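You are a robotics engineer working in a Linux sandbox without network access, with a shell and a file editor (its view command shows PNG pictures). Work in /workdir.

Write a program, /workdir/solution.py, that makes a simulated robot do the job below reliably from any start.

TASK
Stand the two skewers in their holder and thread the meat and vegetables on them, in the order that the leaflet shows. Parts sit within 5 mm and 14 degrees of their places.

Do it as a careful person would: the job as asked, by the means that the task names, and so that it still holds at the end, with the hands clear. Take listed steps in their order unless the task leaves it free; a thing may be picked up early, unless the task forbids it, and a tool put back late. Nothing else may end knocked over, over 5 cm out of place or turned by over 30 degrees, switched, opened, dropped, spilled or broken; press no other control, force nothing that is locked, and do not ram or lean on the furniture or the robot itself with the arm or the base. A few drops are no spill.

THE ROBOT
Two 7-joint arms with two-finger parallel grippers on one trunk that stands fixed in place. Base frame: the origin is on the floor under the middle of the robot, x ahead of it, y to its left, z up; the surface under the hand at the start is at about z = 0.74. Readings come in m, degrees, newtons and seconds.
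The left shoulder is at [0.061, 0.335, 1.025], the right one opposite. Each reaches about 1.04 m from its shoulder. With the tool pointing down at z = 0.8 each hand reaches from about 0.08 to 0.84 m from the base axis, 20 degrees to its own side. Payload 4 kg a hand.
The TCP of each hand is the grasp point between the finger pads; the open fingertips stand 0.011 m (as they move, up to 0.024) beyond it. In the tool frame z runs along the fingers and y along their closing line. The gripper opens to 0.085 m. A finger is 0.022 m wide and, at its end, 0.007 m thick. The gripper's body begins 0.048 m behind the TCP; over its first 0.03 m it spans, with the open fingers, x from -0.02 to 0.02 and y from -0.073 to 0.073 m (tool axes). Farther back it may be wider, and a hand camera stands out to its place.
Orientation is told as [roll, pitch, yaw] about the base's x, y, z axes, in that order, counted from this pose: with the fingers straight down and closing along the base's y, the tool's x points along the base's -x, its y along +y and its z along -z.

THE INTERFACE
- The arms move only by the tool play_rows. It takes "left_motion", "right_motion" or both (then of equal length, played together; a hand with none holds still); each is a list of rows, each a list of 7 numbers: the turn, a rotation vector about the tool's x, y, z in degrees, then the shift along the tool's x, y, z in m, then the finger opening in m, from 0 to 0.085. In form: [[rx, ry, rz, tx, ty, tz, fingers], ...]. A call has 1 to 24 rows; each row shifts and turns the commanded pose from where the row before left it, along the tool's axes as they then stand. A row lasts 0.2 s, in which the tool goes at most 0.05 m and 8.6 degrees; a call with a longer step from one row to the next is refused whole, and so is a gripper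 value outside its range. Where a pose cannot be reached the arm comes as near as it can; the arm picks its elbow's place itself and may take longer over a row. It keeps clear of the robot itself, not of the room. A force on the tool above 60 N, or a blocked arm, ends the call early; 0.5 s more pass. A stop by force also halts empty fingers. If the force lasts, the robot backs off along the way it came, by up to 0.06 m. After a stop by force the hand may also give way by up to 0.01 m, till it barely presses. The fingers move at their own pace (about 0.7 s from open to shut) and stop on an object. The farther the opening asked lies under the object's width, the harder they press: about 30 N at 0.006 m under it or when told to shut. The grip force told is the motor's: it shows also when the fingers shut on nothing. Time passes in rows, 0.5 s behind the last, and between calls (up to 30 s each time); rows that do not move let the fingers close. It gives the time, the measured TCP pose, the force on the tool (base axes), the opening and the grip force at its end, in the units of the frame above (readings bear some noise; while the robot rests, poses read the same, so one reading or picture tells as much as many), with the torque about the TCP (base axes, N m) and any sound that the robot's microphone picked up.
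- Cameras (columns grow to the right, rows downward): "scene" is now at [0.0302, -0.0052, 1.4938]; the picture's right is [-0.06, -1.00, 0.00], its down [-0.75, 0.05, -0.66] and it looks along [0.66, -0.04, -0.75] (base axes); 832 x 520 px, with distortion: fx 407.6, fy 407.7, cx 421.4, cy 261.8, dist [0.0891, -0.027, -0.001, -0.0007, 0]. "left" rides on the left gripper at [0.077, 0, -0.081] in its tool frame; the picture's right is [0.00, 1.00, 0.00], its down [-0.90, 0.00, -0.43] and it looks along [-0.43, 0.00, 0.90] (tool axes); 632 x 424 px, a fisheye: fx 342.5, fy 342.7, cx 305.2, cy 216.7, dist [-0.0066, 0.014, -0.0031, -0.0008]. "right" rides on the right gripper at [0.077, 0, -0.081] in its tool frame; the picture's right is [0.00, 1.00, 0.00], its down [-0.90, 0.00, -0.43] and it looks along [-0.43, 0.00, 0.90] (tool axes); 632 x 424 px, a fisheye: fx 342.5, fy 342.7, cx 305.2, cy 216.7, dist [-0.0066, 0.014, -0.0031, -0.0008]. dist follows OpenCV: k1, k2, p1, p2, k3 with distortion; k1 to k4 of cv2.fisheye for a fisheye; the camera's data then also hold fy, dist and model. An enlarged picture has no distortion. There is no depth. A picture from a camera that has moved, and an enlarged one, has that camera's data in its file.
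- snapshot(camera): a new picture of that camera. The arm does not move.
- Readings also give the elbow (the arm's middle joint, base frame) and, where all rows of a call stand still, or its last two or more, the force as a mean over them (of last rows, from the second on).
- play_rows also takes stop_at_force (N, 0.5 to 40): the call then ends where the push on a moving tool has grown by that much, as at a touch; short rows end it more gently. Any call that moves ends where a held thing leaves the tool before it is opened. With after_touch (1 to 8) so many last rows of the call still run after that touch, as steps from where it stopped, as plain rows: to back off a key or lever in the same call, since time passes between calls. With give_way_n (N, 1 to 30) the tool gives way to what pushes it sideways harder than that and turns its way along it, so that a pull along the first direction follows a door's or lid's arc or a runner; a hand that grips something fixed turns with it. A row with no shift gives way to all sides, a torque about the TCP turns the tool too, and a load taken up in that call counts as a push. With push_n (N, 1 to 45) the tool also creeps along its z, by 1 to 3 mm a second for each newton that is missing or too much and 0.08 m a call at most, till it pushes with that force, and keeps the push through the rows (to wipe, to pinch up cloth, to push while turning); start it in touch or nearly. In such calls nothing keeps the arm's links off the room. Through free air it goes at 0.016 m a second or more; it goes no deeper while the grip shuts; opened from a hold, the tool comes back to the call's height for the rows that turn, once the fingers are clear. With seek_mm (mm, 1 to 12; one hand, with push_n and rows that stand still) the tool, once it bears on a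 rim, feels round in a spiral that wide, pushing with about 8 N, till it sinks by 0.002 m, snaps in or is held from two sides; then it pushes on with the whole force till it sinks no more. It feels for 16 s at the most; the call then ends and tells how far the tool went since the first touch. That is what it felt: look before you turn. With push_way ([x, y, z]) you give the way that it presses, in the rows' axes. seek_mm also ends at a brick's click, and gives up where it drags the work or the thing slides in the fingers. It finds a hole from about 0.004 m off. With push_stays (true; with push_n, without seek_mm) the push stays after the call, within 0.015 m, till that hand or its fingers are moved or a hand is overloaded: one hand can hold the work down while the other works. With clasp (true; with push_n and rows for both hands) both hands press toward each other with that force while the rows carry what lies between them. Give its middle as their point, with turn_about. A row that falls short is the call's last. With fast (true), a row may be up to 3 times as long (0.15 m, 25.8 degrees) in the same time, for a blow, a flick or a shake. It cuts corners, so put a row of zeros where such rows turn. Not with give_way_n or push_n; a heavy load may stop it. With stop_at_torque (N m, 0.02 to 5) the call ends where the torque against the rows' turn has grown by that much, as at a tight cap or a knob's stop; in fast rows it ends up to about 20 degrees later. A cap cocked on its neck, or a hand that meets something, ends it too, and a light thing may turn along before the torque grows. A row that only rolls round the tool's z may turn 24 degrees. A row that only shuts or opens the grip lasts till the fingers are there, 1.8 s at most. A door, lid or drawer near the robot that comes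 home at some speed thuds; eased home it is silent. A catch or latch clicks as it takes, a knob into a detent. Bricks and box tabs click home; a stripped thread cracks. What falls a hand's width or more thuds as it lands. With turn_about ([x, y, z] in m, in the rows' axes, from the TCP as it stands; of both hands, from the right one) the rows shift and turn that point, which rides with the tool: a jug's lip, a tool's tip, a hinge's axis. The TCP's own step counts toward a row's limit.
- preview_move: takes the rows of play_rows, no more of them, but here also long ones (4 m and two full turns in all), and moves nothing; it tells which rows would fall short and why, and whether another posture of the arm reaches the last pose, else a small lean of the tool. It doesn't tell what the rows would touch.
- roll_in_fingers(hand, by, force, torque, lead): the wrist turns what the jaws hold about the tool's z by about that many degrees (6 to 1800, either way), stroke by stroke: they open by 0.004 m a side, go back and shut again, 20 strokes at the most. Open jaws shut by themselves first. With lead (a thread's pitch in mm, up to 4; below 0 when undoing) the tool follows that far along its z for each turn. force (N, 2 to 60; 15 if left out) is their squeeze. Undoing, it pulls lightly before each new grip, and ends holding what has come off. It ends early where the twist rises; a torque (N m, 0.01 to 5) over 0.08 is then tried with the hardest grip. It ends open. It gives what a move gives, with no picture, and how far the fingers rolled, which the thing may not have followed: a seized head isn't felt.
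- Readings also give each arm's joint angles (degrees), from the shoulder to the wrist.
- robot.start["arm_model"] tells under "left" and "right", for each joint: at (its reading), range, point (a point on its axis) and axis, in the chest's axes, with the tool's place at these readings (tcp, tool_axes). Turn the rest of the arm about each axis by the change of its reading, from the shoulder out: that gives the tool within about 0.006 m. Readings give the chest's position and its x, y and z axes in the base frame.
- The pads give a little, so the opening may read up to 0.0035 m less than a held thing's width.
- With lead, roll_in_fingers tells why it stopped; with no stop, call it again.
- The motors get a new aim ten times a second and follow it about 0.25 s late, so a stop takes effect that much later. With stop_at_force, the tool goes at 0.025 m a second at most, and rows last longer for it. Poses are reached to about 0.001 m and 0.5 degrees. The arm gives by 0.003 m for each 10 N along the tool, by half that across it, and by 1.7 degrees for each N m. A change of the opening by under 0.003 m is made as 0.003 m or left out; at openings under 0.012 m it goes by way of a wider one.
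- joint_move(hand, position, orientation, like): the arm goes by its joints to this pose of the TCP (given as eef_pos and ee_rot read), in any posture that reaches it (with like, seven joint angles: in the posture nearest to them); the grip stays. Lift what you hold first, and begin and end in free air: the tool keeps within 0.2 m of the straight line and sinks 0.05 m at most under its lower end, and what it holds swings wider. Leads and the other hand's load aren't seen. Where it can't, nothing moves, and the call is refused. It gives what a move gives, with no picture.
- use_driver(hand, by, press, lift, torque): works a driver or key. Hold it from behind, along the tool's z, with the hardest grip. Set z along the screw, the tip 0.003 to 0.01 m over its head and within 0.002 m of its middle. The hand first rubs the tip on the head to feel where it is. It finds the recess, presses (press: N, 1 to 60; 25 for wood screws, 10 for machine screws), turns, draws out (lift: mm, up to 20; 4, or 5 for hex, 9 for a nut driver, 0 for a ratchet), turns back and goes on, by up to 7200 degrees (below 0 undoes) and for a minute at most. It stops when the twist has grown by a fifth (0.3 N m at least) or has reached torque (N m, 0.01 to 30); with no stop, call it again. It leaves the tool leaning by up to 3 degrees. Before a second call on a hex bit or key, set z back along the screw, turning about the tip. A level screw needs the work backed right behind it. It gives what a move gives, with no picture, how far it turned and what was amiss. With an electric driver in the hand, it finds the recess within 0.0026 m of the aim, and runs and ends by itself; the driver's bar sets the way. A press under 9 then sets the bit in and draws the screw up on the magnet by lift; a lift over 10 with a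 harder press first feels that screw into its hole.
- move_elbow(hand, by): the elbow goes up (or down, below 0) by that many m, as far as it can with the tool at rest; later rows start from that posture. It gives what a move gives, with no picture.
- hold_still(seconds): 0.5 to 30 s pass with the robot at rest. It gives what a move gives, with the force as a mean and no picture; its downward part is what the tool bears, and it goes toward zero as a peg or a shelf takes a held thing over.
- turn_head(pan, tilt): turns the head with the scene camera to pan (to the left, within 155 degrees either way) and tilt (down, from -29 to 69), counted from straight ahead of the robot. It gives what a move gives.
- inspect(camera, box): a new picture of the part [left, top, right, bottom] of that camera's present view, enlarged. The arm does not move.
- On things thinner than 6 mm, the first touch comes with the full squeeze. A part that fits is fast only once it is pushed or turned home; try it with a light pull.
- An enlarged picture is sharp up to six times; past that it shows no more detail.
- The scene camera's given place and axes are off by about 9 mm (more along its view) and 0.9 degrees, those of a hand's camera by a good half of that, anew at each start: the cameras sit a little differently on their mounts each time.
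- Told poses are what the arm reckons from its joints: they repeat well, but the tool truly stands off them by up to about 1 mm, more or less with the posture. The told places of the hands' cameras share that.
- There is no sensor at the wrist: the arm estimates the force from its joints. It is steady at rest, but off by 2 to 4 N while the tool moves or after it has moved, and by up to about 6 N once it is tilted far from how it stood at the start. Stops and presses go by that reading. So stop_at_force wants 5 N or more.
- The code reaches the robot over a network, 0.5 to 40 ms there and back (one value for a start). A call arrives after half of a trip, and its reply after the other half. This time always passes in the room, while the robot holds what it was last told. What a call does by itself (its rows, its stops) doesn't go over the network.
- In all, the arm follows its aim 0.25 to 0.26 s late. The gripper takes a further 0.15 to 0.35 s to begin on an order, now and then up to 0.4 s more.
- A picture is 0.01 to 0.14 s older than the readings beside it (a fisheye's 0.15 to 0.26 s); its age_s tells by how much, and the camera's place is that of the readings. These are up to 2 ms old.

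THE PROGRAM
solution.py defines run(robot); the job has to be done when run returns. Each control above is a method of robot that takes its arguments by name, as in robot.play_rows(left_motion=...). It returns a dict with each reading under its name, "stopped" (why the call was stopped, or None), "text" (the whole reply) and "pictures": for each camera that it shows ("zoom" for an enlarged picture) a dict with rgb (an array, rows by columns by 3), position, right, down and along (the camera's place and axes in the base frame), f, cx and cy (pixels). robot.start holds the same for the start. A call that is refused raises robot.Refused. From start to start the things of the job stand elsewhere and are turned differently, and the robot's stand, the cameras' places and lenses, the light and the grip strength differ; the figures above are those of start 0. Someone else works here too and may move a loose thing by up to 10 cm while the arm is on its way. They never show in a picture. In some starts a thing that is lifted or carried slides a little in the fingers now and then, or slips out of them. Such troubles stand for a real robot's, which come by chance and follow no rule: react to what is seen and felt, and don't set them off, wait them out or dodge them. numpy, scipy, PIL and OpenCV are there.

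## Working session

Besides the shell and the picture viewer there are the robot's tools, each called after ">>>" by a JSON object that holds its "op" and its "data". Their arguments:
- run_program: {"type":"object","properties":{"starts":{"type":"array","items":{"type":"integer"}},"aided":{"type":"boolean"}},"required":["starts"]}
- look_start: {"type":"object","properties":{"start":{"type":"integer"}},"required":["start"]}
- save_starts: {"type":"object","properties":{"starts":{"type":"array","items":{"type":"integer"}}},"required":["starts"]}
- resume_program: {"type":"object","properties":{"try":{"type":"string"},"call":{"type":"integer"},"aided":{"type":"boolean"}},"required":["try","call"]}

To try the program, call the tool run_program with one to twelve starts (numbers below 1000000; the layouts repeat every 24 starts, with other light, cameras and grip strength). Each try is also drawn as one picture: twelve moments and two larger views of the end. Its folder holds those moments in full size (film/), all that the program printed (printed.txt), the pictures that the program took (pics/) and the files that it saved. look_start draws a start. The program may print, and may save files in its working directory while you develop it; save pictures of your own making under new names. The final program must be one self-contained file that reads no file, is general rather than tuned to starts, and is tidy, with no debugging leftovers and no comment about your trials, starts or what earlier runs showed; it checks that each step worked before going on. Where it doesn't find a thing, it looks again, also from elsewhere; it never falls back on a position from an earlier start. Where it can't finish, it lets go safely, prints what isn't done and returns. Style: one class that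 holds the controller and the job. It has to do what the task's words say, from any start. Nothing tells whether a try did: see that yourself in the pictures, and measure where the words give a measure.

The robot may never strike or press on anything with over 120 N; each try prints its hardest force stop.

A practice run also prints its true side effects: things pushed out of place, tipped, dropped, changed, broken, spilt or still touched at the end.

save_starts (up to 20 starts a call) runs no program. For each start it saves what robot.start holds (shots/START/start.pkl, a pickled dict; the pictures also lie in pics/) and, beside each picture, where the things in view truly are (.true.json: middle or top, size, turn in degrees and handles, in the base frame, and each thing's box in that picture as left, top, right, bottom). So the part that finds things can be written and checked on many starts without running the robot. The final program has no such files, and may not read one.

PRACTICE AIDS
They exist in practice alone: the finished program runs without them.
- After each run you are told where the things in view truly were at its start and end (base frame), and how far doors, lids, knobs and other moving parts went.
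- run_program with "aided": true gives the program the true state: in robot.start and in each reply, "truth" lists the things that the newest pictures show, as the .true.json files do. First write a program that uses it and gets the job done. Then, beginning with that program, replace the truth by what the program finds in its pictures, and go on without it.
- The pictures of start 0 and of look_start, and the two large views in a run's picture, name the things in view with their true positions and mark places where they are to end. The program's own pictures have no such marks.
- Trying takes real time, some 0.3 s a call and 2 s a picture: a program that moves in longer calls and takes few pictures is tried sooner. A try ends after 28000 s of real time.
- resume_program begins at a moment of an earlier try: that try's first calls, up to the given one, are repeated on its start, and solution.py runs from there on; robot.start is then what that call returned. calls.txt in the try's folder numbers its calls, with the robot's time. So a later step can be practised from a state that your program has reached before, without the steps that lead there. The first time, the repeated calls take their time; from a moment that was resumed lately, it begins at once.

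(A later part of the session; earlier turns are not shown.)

```bash
cd /workdir && wc -l src/core.py && sed -n 1,520p src/core.py
```

```text
1594 src/core.py
"""Stands the two skewers in their holder and threads the food on them, layer by layer.

Lengths are in metres and angles in degrees. A pose is [x, y, z, yaw, roll, tilt]: at yaw 180 the
hand's camera faces away from the robot, and a positive tilt leans the fingers to the camera's side.
"""
from itertools import islice, product
from types import SimpleNamespace

import cv2
import numpy as np
from scipy.optimize import least_squares
from scipy.signal import fftconvolve
from scipy.spatial.transform import Rotation

# The leaflet's order, from the guard up. Each hand serves the skewer on its own side.
RECIPE = {'left': ('lamb', 'onion', 'lamb', 'pepper', 'lamb'),
          'right': ('chicken', 'pepper', 'chicken', 'tomato', 'chicken')}
SIDE = {'left': 1, 'right': -1}
OTHER = {'left': 'right', 'right': 'left'}

# Food: half sizes (along the slot, across it, along the hole) and the roundness of the outline.
FOOD = {'lamb': (np.array([.0170, .0148, .0140]), 1.26),
        'chicken': (np.array([.0175, .0152, .0135]), 1.37),
        'pepper': (np.array([.0154, .0161, .0100]), 1.55),
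        'onion': (np.array([.0163, .0152, .0090]), 1.40),
        'tomato': (np.array([.0170, .0170, .0145]), 1.70)}
SLOT = np.array([.00345, .00166])

# Colours as stretches of log chroma round white: direction, least and greatest strength.
COLOURS = {'plain': (0, 0, .02), 'table': (-76, .11, .17), 'blue': (134, .4, .8),
           'rest': (-45, .28, .36), 'handle': (-56, .40, .55), 'chicken': (-66, .42, 1.),
           'yellow': (-76, .8, 1.5), 'lamb': (-2, .35, 1.3), 'tomato': (-29, .85, 1.5),
           'pepper': (-129, .35, 1.4), 'onion': (43, .17, 1.2)}
SHADED = {'lamb': 'rest', 'tomato': 'lamb', 'chicken': 'handle'}
WHITE_FROM_TABLE = np.array([-.03, .12])
UNSEEN = 255

# Heights, and sizes of the holder and the skewers.
TABLE = .74
REST, PLATE, BOARD, BARS, RIM = TABLE + .004, TABLE + .006, TABLE + .012, TABLE + .022, TABLE + .041
SOCKET_OFFSET = .06
HANDLE, HANDLE_RADIUS, GUARD, GRIP_AT, LENGTH = .052, .007, .061, .085, .214
BLADE_WIDE, BLADE_THIN = .006, .0025
TIP = PLATE + LENGTH
WALL = .71

# The robot.
SHOULDER = {hand: np.array([.061, .335 * side, 1.025]) for hand, side in SIDE.items()}
UPPER_ARM, FOREARM, WRIST = .42, .314, .3095
CAMERA_PLACE = np.array([.0775, 0, -.081])
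CAMERA_LEAN = 25.5
STRAIGHT = np.array([0., 15, 0, 105, 0, 0, 0])
ELBOW_PLAY = .07
OPEN = .085
PAD = .011
THREAD_TILT = 60
HOVER = .045

# The left hand's poses for calibrating: x and y from the holder, height, yaw from straight ahead, tilt.
TOUR = ((-.1, .12, .14, 40, 22), (-.14, .06, .16, 0, 5), (-.14, .08, .14, -55, 20), (-.05, .12, .12, -100, 50),
        (-.16, .1, .15, -120, 0), (-.16, .12, .16, -160, -10))

# The map of the table.
CELL = .002
MAP_ORIGIN = np.array([.36, -.9])
MAP = np.stack(np.meshgrid(np.arange(340), np.arange(900), indexing='ij'), -1) * CELL + MAP_ORIGIN

UP = np.array([0., 0, 1])
DOWN_AXES = np.diag([-1., 1, -1])


def unit(vector):
    return vector / np.linalg.norm(vector)


def spin(axis, degrees):
    return cv2.Rodrigues(np.radians(degrees) * np.asarray(axis, float))[0]


def bearing(vector):
    return np.degrees(np.arctan2(vector[1], vector[0]))


def angle(a, b):
    return np.degrees(np.arccos(np.clip(unit(a) @ unit(b), -1, 1)))


def near_turn(degrees, centre):
    return centre + (degrees - centre + 180) % 360 - 180


def axes(pose):
    """The tool's axes at a pose, as columns."""
    return spin(UP, pose[3]) @ spin((1, 0, 0), pose[4]) @ spin((0, 1, 0), pose[5]) @ DOWN_AXES


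def make_pose(position, tool_axes, near_yaw):
    yaw, roll, tilt = Rotation.from_matrix(tool_axes @ DOWN_AXES).as_euler('ZXY', degrees=True)
    return np.r_[position, near_turn(yaw, near_yaw), roll, tilt]


def shifted(pose, shift):
    return np.r_[pose[:3] + shift, pose[3:]]


def subdivide(way, length, degrees):
    poses = [way[0]]
    for a, b in zip(way, way[1:]):
        count = int(max(np.linalg.norm((b - a)[:3]) / length, np.linalg.norm((b - a)[3:]) / degrees)) + 1
        poses += list(np.linspace(a, b, count + 1)[1:])
    return poses


def fingertip(width):
    """How far the fingertips stand beyond the TCP at an opening."""
    return np.sqrt(.05715 ** 2 - (width / 2 - .005) ** 2) - .0324


def lattice(low, high, spacing):
    lines = [np.linspace(a, b, int(np.ceil((b - a) / spacing)) + 1) for a, b in zip(low, high)]
    return np.stack(np.meshgrid(*lines), -1).reshape(-1, len(lines))


def gripper(opening, closed=None):
    """Points all over the hand, in the tool's frame, as it shuts from one opening to another."""
    inner, outer = (closed or opening) / 2, opening / 2
    tip = fingertip(2 * inner)
    half = np.vstack([lattice((-PAD, inner, tip - .012), (PAD, outer + .008, tip), .0045),
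                      lattice((-PAD, inner, tip - .04), (PAD, outer + .014, tip - .018), .0075),
                      lattice((-.019, inner, tip - .052), (.019, outer + .026, tip - .04), .013),
                      lattice((-.02, 0, -.08), (.02, .063 + outer / 4, -.04), .02),
                      lattice((-.038, 0, -.14), (.038, .04, -.08), .026),
                      lattice((-.053, 0, -.125), (-.053, .02, -.085), .02),
                      lattice((.066, 0, -.115), (.098, .016, -.073), .022),
                      lattice((.035, 0, -.17), (.088, .048, -.135), .027),
                      lattice((-.05, 0, -.36), (.05, .05, -.17), .034)])
    return np.vstack([half, half * (1, -1, 1)])


def extent(kind, directions):
    """How far a piece reaches from its middle along directions given in its own frame."""
    half, power = FOOD[kind]
    return (np.abs(directions * half) ** power).sum(-1) ** (1 / power)


def crossing(origins, directions):
    """The point nearest to several rays."""
    across = [np.eye(3) - np.outer(d, d) for d in directions]
    return np.linalg.solve(sum(across), sum(a @ o for a, o in zip(across, origins)))


def project(view, points):
    local = (np.asarray(points) - view.place) @ view.axes
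    x, y, z = np.moveaxis(local, -1, 0)
    if view.model == 'fisheye':
        radius = np.hypot(x, y) + 1e-12
        off = np.arctan2(radius, z)
        gain = off * np.polyval([*view.dist[::-1], 1], off ** 2) / radius
        x, y = x * gain, y * gain
    else:
        x, y = x / np.maximum(z, 1e-6), y / np.maximum(z, 1e-6)
        if view.model:
            k1, k2, p1, p2, k3 = view.dist
            r2 = np.minimum(x * x + y * y, 2.5)
            gain = np.polyval([k3, k2, k1, 1], r2)
            x, y = (x * gain + 2 * p1 * x * y + p2 * (r2 + 2 * x * x),
                    y * gain + 2 * p2 * x * y + p1 * (r2 + 2 * y * y))
    return np.stack([x, y], -1) * view.focal + view.centre


def ray(view, pixel):
    """The line of sight through a pixel of an enlarged picture."""
    return view.axes @ unit(np.r_[(pixel - view.centre) / view.focal, 1])


def at_height(origin, direction, z):
    return origin + direction * (z - origin[2]) / direction[2]


def lifted(xy, z):
    return np.concatenate([xy, np.full(xy.shape[:-1] + (1,), z)], -1)


def sample(view, image, points, smooth=True, outside=0):
    """What a picture shows at a grid of points."""
    pixels = project(view, points).astype(np.float32)
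    mode = cv2.INTER_LINEAR if smooth else cv2.INTER_NEAREST
    return cv2.remap(image, pixels[..., 0], pixels[..., 1], mode, borderValue=outside)


def chroma(rgb):
    logs = np.log(rgb + np.float32(4))
    return logs[..., (0, 2)] - logs[..., 1:2]


def classify(rgb, white):
    tint = chroma(cv2.GaussianBlur(rgb.astype(np.float32), (0, 0), 1.2)) - white.astype(np.float32)
    tint = tint[..., 0] + 1j * tint[..., 1]
    distances = []
    for direction, least, most in COLOURS.values():
        along = tint * np.complex64(np.exp(-1j * np.radians(direction)))
        distances.append(np.abs(along - along.real.clip(least, most)))
    return np.argmin(distances, 0).astype(np.uint8)


def coloured(classes, *names):
    return np.isin(classes, [list(COLOURS).index(name) for name in names]).astype(np.uint8)


def disc(radius):
    size = 2 * max(1, round(radius)) + 1
    return cv2.getStructuringElement(cv2.MORPH_ELLIPSE, (size, size))


def opened(mask, radius):
    return cv2.morphologyEx(mask, cv2.MORPH_OPEN, disc(radius))


def closed(mask, radius):
    return cv2.morphologyEx(mask, cv2.MORPH_CLOSE, disc(radius))


def blobs(mask):
    """Outlines of a mask's regions, the largest first."""
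    found = cv2.findContours(mask, cv2.RETR_EXTERNAL, cv2.CHAIN_APPROX_NONE)[0]
    return sorted((outline[:, 0] for outline in found), key=cv2.contourArea, reverse=True)


def filled(shape, outline):
    return cv2.fillConvexPoly(np.zeros(shape, np.uint8), cv2.convexHull(np.int32(np.round(outline))), 1)


def cells(xy):
    """Column and row of places on the map."""
    return ((np.asarray(xy)[..., :2] - MAP_ORIGIN) / CELL)[..., ::-1]


def places(column_row):
    return np.asarray(column_row)[..., ::-1] * CELL + MAP_ORIGIN


def lookup(chart, points):
    index = np.rint(cells(points)).astype(int)
    return chart[index[..., 1].clip(0, chart.shape[0] - 1), index[..., 0].clip(0, chart.shape[1] - 1)]


def footprint(points, radius=0):
    """The map's cells within a radius of the hull of some places."""
    ring = radius * np.array([(np.cos(a), np.sin(a)) for a in np.arange(16) * np.pi / 8])
    corners = np.atleast_2d(points)[:, None, :2] + ring
    return filled(MAP.shape[:2], cells(corners.reshape(-1, 2))) > 0


def clearance(heights, pose, body):
    points = pose[:3] + body @ axes(pose).T
    return (points[:, 2] - lookup(heights, points)).min()


def tangents(view, outline, count, within=None):
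    """Outward normals of planes through the camera that touch an outline, where it isn't cut off."""
    turns = np.arange(count) * 2 * np.pi / count
    directions = np.c_[np.cos(turns), np.sin(turns)]
    reach = (outline - view.centre) / view.focal @ directions.T
    normals = np.c_[directions, -reach.max(0) - .5 / view.focal[0]]
    normals = normals / np.linalg.norm(normals, axis=1)[:, None] @ view.axes.T
    if within is None:
        return normals
    touch = outline[reach.argmax(0)]
    return normals[cv2.erode(within, disc(3), borderValue=0)[touch[:, 1], touch[:, 0]] > 0]


def gaps(planes, point):
    """Signed distances of a point from planes given as pairs of a camera's place and normals."""
    return np.concatenate([normals @ (point - place) for place, normals in planes])


def stripe(view, start, end, widths, span):
    """Looks for a thin bar near a line; gives its strength and the point at its middle."""
    middle = (start + end) / 2
    across = unit(np.cross(end - start, middle - view.place))
    step = .0001
    offsets = np.arange(-span - .005, span + .005, step)
    points = np.linspace(start, end, 40)[:, None] + offsets[:, None] * across
    strip = np.log(sample(view, view.rgb, points) + np.float32(8))
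    edges = np.linalg.norm(np.gradient(cv2.GaussianBlur(strip, (0, 0), 2.2, sigmaY=2), axis=1), axis=2)
    best = (0, middle)
    for width in widths:
        count = round(width / step)
        scores = np.sqrt(np.sqrt(edges[:, count:] * edges[:, :-count])).mean(0)
        centres = (offsets[count:] + offsets[:-count]) / 2
        scores[np.abs(centres) > span] = 0
        if scores.max() ** 2 / step / 1000 > best[0]:
            best = (scores.max() ** 2 / step / 1000, middle + centres[scores.argmax()] * across)
    return best


class Cook:
    """The robot's controller and the job. A step that fails raises RuntimeError and is tried anew."""

    def __init__(self, robot):
        self.robot = robot
        self.now = robot.start
        self.arms = robot.start['arm_model']
        self.chest = np.array(robot.start['chest position'])
        self.lenses = dict(robot.start['pictures'])
        leaning = spin((0, 1, 0), -CAMERA_LEAN) @ spin(UP, 90)
        self.mounts = {'left': (CAMERA_PLACE, leaning), 'right': (CAMERA_PLACE, leaning),
                       'scene': (np.zeros(3), np.eye(3))}
        self.whites = {}
        self.opening = {hand: OPEN for hand in SIDE}
        self.yaw = {hand: 180 - side * self.joints(hand)[6] for hand, side in SIDE.items()}
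        self.strength = 0
        self.parked = {}
        self.holder = None
        self.sockets = {}
        self.occupied = set()
        self.standing = set()
        self.unchecked = set()
        self.blades = {}
        self.threaded = {hand: [] for hand in SIDE}
        self.held = {}
        self.ground = np.full(MAP.shape[:2], TABLE, np.float32)
        self.pieces = []
        self.laid = {}
        self.skewers = []
        self.failures = 0
        self.random = np.random.default_rng(0)

    # ---- Arms ----------------------------------------------------------------------------------

    def joints(self, hand):
        return np.array(self.now[hand + '_joint angles'], float)

    def pose(self, hand):
        turned = Rotation.from_euler('xyz', self.now[hand + '_ee_rot'], degrees=True).as_matrix()
        return make_pose(self.now[hand + '_eef_pos'], turned @ DOWN_AXES, self.yaw[hand])

    @staticmethod
    def easy_yaw(hand, position):
        """The yaw at which the wrist is untwisted."""
        return 180 + bearing(position - SHOULDER[hand])

    def kinematics(self, hand, joints):
        """The TCP, the tool's axes, the Jacobian and the elbow at some joint angles."""
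        arm = self.arms[hand]
        turned, moved, lines = np.eye(3), self.chest, []
        for axis, point, change in zip(arm['axis'], arm['point'], joints - arm['at']):
            axis, point = turned @ axis, turned @ point + moved
            lines.append((axis, point))
            turn = spin(axis, change)
            turned, moved = turn @ turned, turn @ (moved - point) + point
        tcp = turned @ arm['tcp'] + moved
        directions, points = np.array(lines).transpose(1, 0, 2)
        jacobian = np.vstack([np.cross(directions, tcp - points).T, directions.T])
        return tcp, turned @ np.transpose(arm['tool_axes']), jacobian, points[3]

    @staticmethod
    def top_elbow(hand, wrist):
        """Where the elbow is when it is as high as it can be."""
        distance = min(np.linalg.norm(wrist - SHOULDER[hand]), UPPER_ARM + FOREARM - .001)
        along = unit(wrist - SHOULDER[hand])
        foot = (UPPER_ARM ** 2 - FOREARM ** 2 + distance ** 2) / (2 * distance)
        return SHOULDER[hand] + along * foot + unit(UP - along * along[2]) * np.sqrt(UPPER_ARM ** 2 - foot ** 2)

    def off_walls(self, point, margin):
        return self.holder is None or abs(point[1] - self.holder[1]) < WALL - margin

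    def comfortable(self, hand, pose):
        """A quick test of whether the arm is likely to reach a pose."""
        fingers = axes(pose)[:, 2]
        wrist = pose[:3] - WRIST * fingers
        return (.31 < np.linalg.norm(wrist - SHOULDER[hand]) < .715 and self.off_walls(wrist, .14)
                and abs(pose[3] - self.easy_yaw(hand, wrist)) < 160
                and angle(wrist - self.top_elbow(hand, wrist), fingers) < 108)

    def rehearse(self, hand, joints, way, raising=False):
        """Follows a way with the least joint motion, as the arm does, if need be raising the elbow at
        each of its poses. Gives the steps with their joint angles, or None if a joint comes near its
        stop or the arm near a wall or the parked other arm."""
        low, high = np.transpose(self.arms[hand]['range']) + [[6, 6, 6, 15, 6, 6, 6], [-6] * 7]
        other = self.parking(OTHER[hand])
        other_wrist = other[:3] - WRIST * axes(other)[:, 2]
        other_arm = np.vstack([np.linspace(other[:3], other_wrist, 5),
                               np.linspace(other_wrist, self.top_elbow(OTHER[hand], other_wrist), 5)])
        chances = [(way[0], True)] * 20 * raising
        for a, b in zip(way, way[1:]):
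            chances += [(pose, False) for pose in subdivide([a, b], .042, 7)[1:]] + [(b, True)] * 20 * raising
        steps = [SimpleNamespace(pose=way[0], joints=joints, swung=False)]
        elbow = self.kinematics(hand, joints)[3]
        for pose, may_swing in chances:
            wrist, before = pose[:3] - WRIST * axes(pose)[:, 2], elbow
            rise = self.top_elbow(hand, wrist) - elbow
            if may_swing and not (np.linalg.norm(rise) > .058 if steps[-1].swung
                                  else np.linalg.norm(rise) > ELBOW_PLAY and abs(joints[5]) > 6):
                continue
            for aim, swing in (((steps[-1].pose + pose) / 2, may_swing), (pose, False), (pose, False)):
                tcp, tool_axes, jacobian, elbow = self.kinematics(hand, joints)
                inverse = np.linalg.solve(jacobian @ jacobian.T + 1e-5 * np.eye(6), jacobian).T
                error = np.r_[aim[:3] - tcp, cv2.Rodrigues(axes(aim) @ tool_axes.T)[0][:, 0]]
                joints = joints + np.degrees(inverse @ error)
                if swing:
                    gain = np.r_[np.cross(jacobian[3:, :3].T, elbow - SHOULDER[hand]) @ rise, np.zeros(4)]
                    joints = joints + 8 * unit(gain - inverse @ jacobian @ gain)
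            own = np.array([pose[:3], (pose[:3] + wrist) / 2, wrist, elbow])
            outward = (elbow[1] - before[1]) * SIDE[hand] > .001
            if (np.linalg.norm(error[:3]) > .004 or (joints < low).any() or (joints > high).any()
                    or elbow[2] < 1 or (outward and not self.off_walls(elbow, .11))
                    or (self.holder is not None
                        and np.linalg.norm(own[:, None] - other_arm, axis=2).min() < .15)):
                return None
            if may_swing and steps[-1].swung:
                steps.pop()
            steps.append(SimpleNamespace(pose=pose, joints=joints, swung=may_swing))
        return steps

    def ways(self, hand, start, goal, detours):
        """Ways between two poses: straight, over what is in between, then with detours."""
        def at(pose, z):
            return shifted(pose, UP * max(0, z - pose[2]))

        yield [start, goal]
        for z in (.86, .94, 1.02):
            if z > goal[2]:
                yield [start, at(goal, z), goal]
            if z > start[2]:
                yield [start, at(start, z), goal]
            if z > max(start[2], goal[2]):
                yield [start, at(start, z), at(goal, z), goal]
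        random = np.random.default_rng(0)
        for count in range(detours):
            z = (.9, 1.03)[count % 2]
            via = at((start + goal) / 2, z) + random.normal(0, (.04, .06, .01, 30, 0, 0))
            via[[0, 5]] = min(via[0], .64), random.uniform(0, 65)
            yield [start, at(start, z), via, at(goal, z), goal] if count % 4 > 1 else [start, via, goal]

    def route(self, hand, goal, body, then=(), after=None, detours=4):
        """A free way to a pose from which the arm can go on through some further poses, or None.
        It starts where the arm is, or else where another route ends."""
        start, joints = (after.end, after.joints) if after else (self.pose(hand), self.joints(hand))
        heights = self.heights(after and after.taken)
        least = min(.01, clearance(heights, start, body) - .001)
        for way in self.ways(hand, start, goal, detours) if clearance(heights, goal, body) > .01 else ():
            if any(clearance(heights, pose, body) < (least if np.linalg.norm((pose - start)[:3]) < .07 else .01)
                   for pose in subdivide(way, .015, 5)):
                continue
            for raising in (False, True):
                poses, further = (subdivide(part, .3, 40) if raising else part for part in (way, [goal, *then]))
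                steps = self.rehearse(hand, joints, poses, raising)
                rest = steps and self.rehearse(hand, steps[-1].joints, further, raising)
                if rest:
                    return SimpleNamespace(steps=steps[1:], joints=rest[-1].joints, end=further[-1], taken=None)
        return None

    def move(self, hand, way, touch=None, step=.045):
        """Plays a way. With a touch force it ends at a touch, and tells whether it did."""
        poses = subdivide([self.pose(hand), *way], step, 7.5)
        opening = self.opening[hand]
        rows = [[*Rotation.from_matrix(axes(a).T @ axes(b)).as_rotvec(degrees=True),
                 *((b - a)[:3] @ axes(a)), opening] for a, b in zip(poses, poses[1:])]
        rows += [[0, 0, 0, 0, 0, 0, opening]] * 2
        for first in range(0, len(rows), 24):
            self.play(hand, rows[first:first + 24], **({'stop_at_force': touch} if touch else {}))
            self.yaw[hand] = poses[min(first + 12, len(poses) - 1)][3]
            self.yaw[hand] = self.pose(hand)[3]
            stopped = self.now['stopped']
            short = stopped or 'out of reach' in self.now['text']
            if hand in self.held and 'left the tool' in (stopped or ''):
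                self.fingers(hand, opening)
            if hand in self.held and not self.holding(hand):
                del self.held[hand]
                raise RuntimeError('what the %s hand carried slipped out' % hand)
            if stopped and touch:
                return True
            if short:
                raise RuntimeError('the %s arm fell short: %s' % (hand, stopped or 'out of reach'))
        return False

    def play(self, hand, rows, **options):
        self.now = self.robot.play_rows(**{hand + '_motion': np.array(rows, float).tolist()}, **options)

    def settle(self, hand, goal):
        for _ in range(3):
            error = goal - self.pose(hand)
            if np.abs(error[:2]).max() < .00035 and abs(error[2]) < .001 and np.abs(error[3:]).max() < .6:
                break
            self.move(hand, [goal])

    def body(self, hand, opening=None):
        points = gripper(self.opening[hand] if opening is None else opening)
        return np.vstack([points, self.held[hand].points]) if hand in self.held else points

    def follow(self, hand, steps):
        """Plays rehearsed steps, in short stages where the wrist is nearly straight and the elbow hard
        to foresee. Tells whether the arm kept to the rehearsal to the end."""
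        stage = []
        for step, following in zip(steps, steps[1:] + [None]):
            if step.swung:
                self.raise_elbow(hand)
            else:
                stage.append(step.pose)
                if following and not following.swung and (len(stage) < 2 or abs(following.joints[5]) > 20):
                    continue
                self.move(hand, stage)
                stage = []
            elbows = [self.kinematics(hand, joints)[3] for joints in (step.joints, self.joints(hand))]
            if np.linalg.norm(elbows[0] - elbows[1]) > .025 or np.abs(step.joints - self.joints(hand)).max() > 15:
                return False
        return True

    def travel(self, hand, goal, then=(), detours=40):
        """Goes to a pose by a free way, planning anew where the arm strays; tells whether it got there."""
        for _ in range(15):
            route = self.route(hand, goal, self.body(hand), then, detours=detours)
            if not route or self.follow(hand, route.steps):
                return bool(route)
        return False

    def go(self, hand, goal, opening=None, then=()):
        """Sets the fingers, if an opening is given, and goes to a pose."""
        if opening is not None and abs(opening - self.opening[hand]) > .0005:
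```

```bash
cd /workdir && cat fake.py && cat all.sh && cat t7.py && cat b.sh && cat src/devwrap.py
```

```text
"""Kinematic stand-in for the robot: no pictures, no contacts."""
import os,sys,pickle,copy,numpy as np,cv2
sys.path.insert(0,'/workdir/src')
import core as C
from scipy.spatial.transform import Rotation
from tr import things
np.set_printoptions(suppress=True,precision=3,linewidth=200)
class Refused(Exception): pass
class Fake:
    Refused=Refused
    def __init__(s,n,now=None):
        s.start=pickle.load(open(f'/workdir/shots/{n%24}/start.pkl','rb')); s.k=C.Cook(s)
        now=now or s.start
        s.q={h:np.array(now[h+'_joint angles'],float) for h in C.SIDE}; s.t=0; s.w={h:.085 for h in C.SIDE}; s.hit=[]; s.jm=0; w=float(os.environ.get('W',1)); s.W=np.array([1,1,1,1,w,w,w]); s.y0=y0of(n); s.wall=0
    def reply(s):
        r={'t':s.t,'stopped':None,'text':''}
        for h in C.SIDE:
            p,R,J,e=s.k.kinematics(h,s.q[h])
            r.update({h+'_eef_pos':p,h+'_ee_rot':Rotation.from_matrix(R@C.DOWN_AXES).as_euler('xyz',degrees=True),h+'_joint angles':s.q[h].copy(),h+'_elbow':e,h+'_grip_width':max(s.w[h],.006),h+'_grip_force':30. if s.w[h]==0 else 7.5,h+'_wrist_force':[0,0,0]})
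        return r
    def track(s,h,p,R,q=None):
        q=s.q[h] if q is None else q
        for _ in range(3):
            tp,tR,J,e=s.k.kinematics(h,q); err=np.r_[p-tp,cv2.Rodrigues(R@tR.T)[0][:,0]]
            JW=J/s.W; q=q+np.degrees(JW.T@np.linalg.solve(J@JW.T+1e-5*np.eye(6),err))
        return q
    def play_rows(s,left_motion=None,right_motion=None,**k):
        h='left' if left_motion else 'right'; p,R,_,_=s.k.kinematics(h,s.q[h])
        for r in left_motion or right_motion:
            for _ in range(2):
                p=p+R@np.array(r[3:6])/2 if _==0 else p+d; d=R@np.array(r[3:6])/2 if _==0 else d
                R=R@C.spin(r[:3],.5); s.q[h]=s.track(h,p,R)
            lo,hi=np.transpose(s.k.arms[h]['range'])
            if (s.q[h]<lo).any() or (s.q[h]>hi).any(): s.hit.append((h,s.q[h].round()))
            s.wall=max(s.wall,abs(s.k.kinematics(h,s.q[h])[3][1]-s.y0))
            s.w[h]=r[6]; s.t+=.2
        s.t+=.5; return s.reply()
    def move_elbow(s,hand,by):
        h=hand; p,R,J,e=s.k.kinematics(h,s.q[h]); z=e[2]+by; lo,hi=np.transpose(s.k.arms[h]['range'])
        for _ in range(150 if abs(s.q[h][5])>3 else 0):
            _,_,J,e=s.k.kinematics(h,s.q[h]); n=np.linalg.svd(J)[2][-1]
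            c=[s.track(h,p,R,s.q[h]+n*g) for g in (2,-2)]; c=[q for q in c if (q>lo).all() and (q<hi).all()]
            if not c: break
            q=min(c,key=lambda q:abs(s.k.kinematics(h,q)[3][2]-z))
            if abs(s.k.kinematics(h,q)[3][2]-z)>abs(e[2]-z)-.0012: break
            s.q[h]=q
        s.t+=1.5; return s.reply()
    def joint_move(s,hand,position,orientation,like):
        R=Rotation.from_euler('xyz',orientation,degrees=True).as_matrix()@C.DOWN_AXES; q=np.array(like,float)
        for _ in range(5): q=s.track(hand,np.array(position),R,q)
        s.q[hand]=q; s.t+=8; s.jm+=1; return s.reply()
    def hold_still(s,seconds): s.t+=seconds; return s.reply()
def y0of(n): return round([t for t in things(n%24) if 'beech' in t['name']][0]['centre'][1]+.003,2)
def cook(n):
    f=Fake(n); c=C.Cook(f); return f,c
def furnish(c,n):
    y0=y0of(n); c.holder=np.array([.72,y0,0.]); c.sockets={h:np.array([.72,y0+.06*s]) for h,s in C.SIDE.items()}
    g=c.ground; g[C.footprint([(.535,y0-.1),(.625,y0-.1),(.625,y0+.1),(.535,y0+.1)])]=C.REST
    for h in C.SIDE: g[C.footprint(c.sockets[h],.0115)]=C.RIM
    g[C.footprint([(.85,y0-.17),(1.1,y0-.17),(1.1,y0+.2),(.85,y0+.2)])]=1.015
def qs(c,h): return str(np.round(c.joints(h)).astype(int))
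#!/bin/bash
export OMP_NUM_THREADS=1 OPENBLAS_NUM_THREADS=1
printf "%s\n" "$@" | xargs -P2 -I{} sh -c 'timeout 400 python3 oracle.py {} 2>&1 | grep -v "^Both" | uniq -c | tail -8 | cut -c1-200 > v/res{}.txt'
for n in "$@"; do cat v/res$n.txt; done
from oracle import *
n=int(sys.argv[1]); f=Fake(n); c=Oracle(f); c.setup(n)
fo=Oracle.follow; cnt=[0]
def g(c,h,st):
    q0=qs(c,h); t=c.now['t']; r=fo(c,h,st)
    if not r:
        P=c.pose(h); i=min(range(len(st)),key=lambda i:np.abs((st[i].pose-P)*[100,100,100,1,1,1]).sum()-.01*st[i].swung)
        top=c.top_elbow(h,P[:3]-C.WRIST*C.axes(P)[:,2])
        print(round(t),h,'step',i,len(st),st[i].swung,q0,'->',qs(c,h),'model',st[i].joints.round().astype(int),'rise %.0f'%(np.linalg.norm(top-c.now[h+'_elbow'])*1e3),'dz %.0f'%((top-c.now[h+'_elbow'])[2]*1e3)); cnt[0]+=1
        if cnt[0]>14: sys.exit()
    return r
Oracle.follow=g; c.run()
#!/bin/bash
# dev build: core + logging wrapper + optional extra line
cat src/core.py src/devwrap.py > solution.py; echo "$1" >> solution.py; python3 -c "import ast;ast.parse(open('solution.py').read())"


# ======================= dev wrapper (not part of the final program) =======================
import contextlib as _cl, pickle as _pk, time as _tm, traceback as _tb, copy as _cp, builtins as _bi
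np.set_printoptions(suppress=True, precision=4, linewidth=200)
_LOG = []; _T0 = _tm.time(); _OPT = {}
def _fmt(v):
    if isinstance(v, SimpleNamespace):
        return '{' + ' '.join('%s=%s' % (k, _fmt(x)) for k, x in vars(v).items() if k in ('kind', 'centre', 'flat', 'hand', 'pose', 'hold', 'width', 'cost', 'put_tilt', 'middle', 'way', 'socket', 'camera') and not (k == 'centre' and hasattr(v, 'rgb'))) + (' tilt=%.0f yaw=%.0f' % (angle(v.axes[:, 2], UP), bearing(v.axes[:, 0])) if hasattr(v, 'kind') and v.axes is not None else '') + '}'
    if isinstance(v, np.ndarray):
        if v.shape == (6,): return '[%.1f %.1f %.1f|%.0f %.0f %.0f]' % (*(v[:3] * 1e3), *v[3:])
        return '[' + ' '.join('%.1f' % x for x in v.ravel() * 1e3) + ']' if v.size <= 3 else 'arr'
    if isinstance(v, (list, tuple)): return '(' + ', '.join(_fmt(x) for x in v[:12]) + ')'
    return '%.4f' % v if isinstance(v, float) else str(v)
def _wrap(name, after=None, before=True):
    f = getattr(Cook, name)
    def g(self, *a, **k):
        if before: print('%.0f/%.0f > %s' % (self.now['t'], _tm.time() - _T0, name), *[_fmt(x) for x in a])
        r = f(self, *a, **k)
        if after: after(self, r, *a, **k)
        return r
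    setattr(Cook, name, g)
def _truth(self, name, near):
    T = [t for t in getattr(self, '_tr', None) or [] if name in t['name']]
    if not T: return ''
    t = min(T, key=lambda t: np.linalg.norm(np.array(t['centre']) - near)); return 'TRUE %s err %s yaw %s tilt %s' % (t['centre'], _fmt(near - t['centre']), t['yaw'], t['tilt'])
def _pic(self, r, *a, **k):
    v = _cp.copy(r); v.rgb = None; v.classes = None; _LOG.append(dict(view=v, t=self.now['t'], white=self.whites.get(r.camera)))
    print('   pic', len(_LOG) - 1, r.camera, r.rgb.shape[:2])
def _mv(self, r, hand, way, touch=None, step=.045):
    e = self.pose(hand) - way[-1]; n = self.now
    extra = [l for l in n['text'].split('\n') if not l.startswith(('t:', 'left_', 'right_', 'chest', 'head')) and 'allow a turn' not in l and not l.startswith('stop')]
    print('   mv %.0f' % n['t'], hand[0], len(way), _fmt(way[-1]), 'err', _fmt(e[:3]), 'q', np.round(self.joints(hand)).astype(int), 'ey %.2f' % n[hand + '_elbow'][1], 'g %.1f %.1f' % (n[hand + '_grip_width'] * 1e3, n[hand + '_grip_force']), 'STOP' if n['stopped'] else '')
def _play(self, r, hand, rows, **k):
    n = self.now
    if n['stopped'] or any(w in n['text'] for w in ('out of reach', 'leant', 'thud', 'sound')): print('   !!', [l[:110] for l in n['text'].split('\n') if not l.startswith(('t:', 'left_', 'right_', 'chest', 'head')) and 'allow a turn' not in l], 'F', n[hand + '_wrist_force'], 'g', n[hand + '_grip_width'], n[hand + '_grip_force'])
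    if 'leant' in n['text']: _TROUBLE.append('KNOCK %.0f' % n['t'])
_wrap('snapshot', _pic, False); _wrap('zoom', _pic, False); _wrap('move', _mv, False); _wrap('play', _play, False)
_wrap('fingers', lambda s, r, h, *o: print('   fingers', h[0], _fmt(o), s.now[h + '_grip_width'], s.now[h + '_grip_force']), False)
_wrap('raise_elbow', lambda s, r, h: 'elbow' in s._last and print('   elbow %.0f' % s.now['t'], h, np.round(s.joints(h)).astype(int), s.now[h + '_elbow']), False)
_wrap('prepare', lambda s, r: print('  holder', s.holder, s.sockets, {c: _fmt(m[0] - (0 if c == 'scene' else CAMERA_PLACE)) for c, m in s.mounts.items()}, s.whites, s.strength))
_wrap('survey', lambda s, r, w: print('  ', ' '.join('%s%s' % (p.kind[:2], np.round(p.centre[:2] * 1e3).astype(int)) for p in s.pieces), _fmt(s.skewers)))
_wrap('examine', lambda s, r, p: print('  ', _fmt(p), _truth(s, p.kind, p.centre)))
_wrap('examine_skewer', lambda s, r, k: print('  ', _fmt(k), _fmt(r), _truth(s, 'beech', k.middle + k.way * (LENGTH - HANDLE) / 2)))
for _n in ('plan_move', 'plan_skewer', 'skewer_in_hand'): _wrap(_n, lambda s, r, *a: print('  %.0f ->' % (_tm.time() - _T0), _fmt(r)))
_wrap('slot_in_hand', lambda s, r, h, k, e: print('   slot', _fmt(r), 'change', _fmt(r - e), _truth(s, k, s.pose(h)[:3] + axes(s.pose(h)) @ r - UP * FOOD[k][0][2])), False)
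_wrap('find_blade', lambda s, r, h: print('  blade', _fmt(s.blades[h]), 'vs socket', _fmt(s.blades[h] - s.sockets[h])))
_go = Cook.go
def _g(self, hand, goal, opening=None, then=()):
    t = _tm.time(); _go(self, hand, goal, opening, then)
_raise = Cook.raise_elbow
def _r(self, hand): self._last = ''; _raise(self, hand)
Cook.raise_elbow = _r
_wrap('untwist', lambda s, r, h: print('   untwisted %.0f' % s.now['t'], np.round(s.joints(h)).astype(int), _fmt(s.pose(h))))
_wrap('follow', lambda s, r, h, st: r or print('   strayed'), False)
_wrap('share', lambda s, r, *a: print('   share %.2f' % r), False)
for _n in ('take', 'put', 'thread', 'stand', 'insert', 'recover'): _wrap(_n)
_stripe = stripe; _STR = []
def stripe(view, start, end, widths, span):
    r = _stripe(view, start, end, widths, span)
    if len(widths) > 2: print('   stripe %.3f' % r[0], _fmt(r[1] - (start + end) / 2))
    else: _STR.append(r[0])
    if len(_STR) == 18: print('   stripes %.2f %.2f' % (max(_STR[::2]), max(_STR[1::2]))); _STR.clear()
    return r
class _Spy:
    def __init__(s, robot): s.r = robot; s.start = robot.start; s.Refused = robot.Refused; s.cook = None
    def __getattr__(s, n):
        f = getattr(s.r, n)
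        def g(**k):
            r = f(**k); s.cook._last = n
            if n in ('snapshot', 'inspect') and r.get('truth'): s.cook._tr = r['truth']
            return r
        return g
_persist = Cook.persist
def _p(self, done, step, *a):
    if _OPT.get('stop') and _OPT['stop'](self): return False
    def st(*a):
        d = {k: v for k, v in vars(self).items() if k not in ('robot', 'now', 'lenses')}; d['now'] = {k: v for k, v in self.now.items() if k != 'pictures'}
        d['lenses'] = {c: {**p, 'rgb': np.zeros(p['rgb'].shape[:2] + (0,), np.uint8)} for c, p in self.lenses.items()}; d['ground'] = None
        _STATES.append(_pk.dumps(d))
        try: step(*a)
        except RuntimeError as e: _TROUBLE.append('%.0f %s' % (self.now['t'], e)); print('TROUBLE', end=' '); raise
    return _persist(self, done, st, *a)
Cook.persist = _p; _TROUBLE = []; _STATES = []
def run(robot):
    spy = _Spy(robot); c = spy.cook = Cook(spy); err = ''
    with open('out.txt', 'w', buffering=1) as f, _cl.redirect_stdout(f):
        try: c.run()
        except BaseException: err = _tb.format_exc(); print(err)
        finally: _pk.dump(_LOG, open('views.pkl', 'wb')); _pk.dump(_STATES, open('states.pkl', 'wb'))
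    print('t %.0f real %.0f pics %d' % (c.now['t'], _tm.time() - _T0, len(_LOG)), 'standing', len(c.standing), 'threaded', [len(v) for v in c.threaded.values()], _TROUBLE[:14], err[-400:])
```

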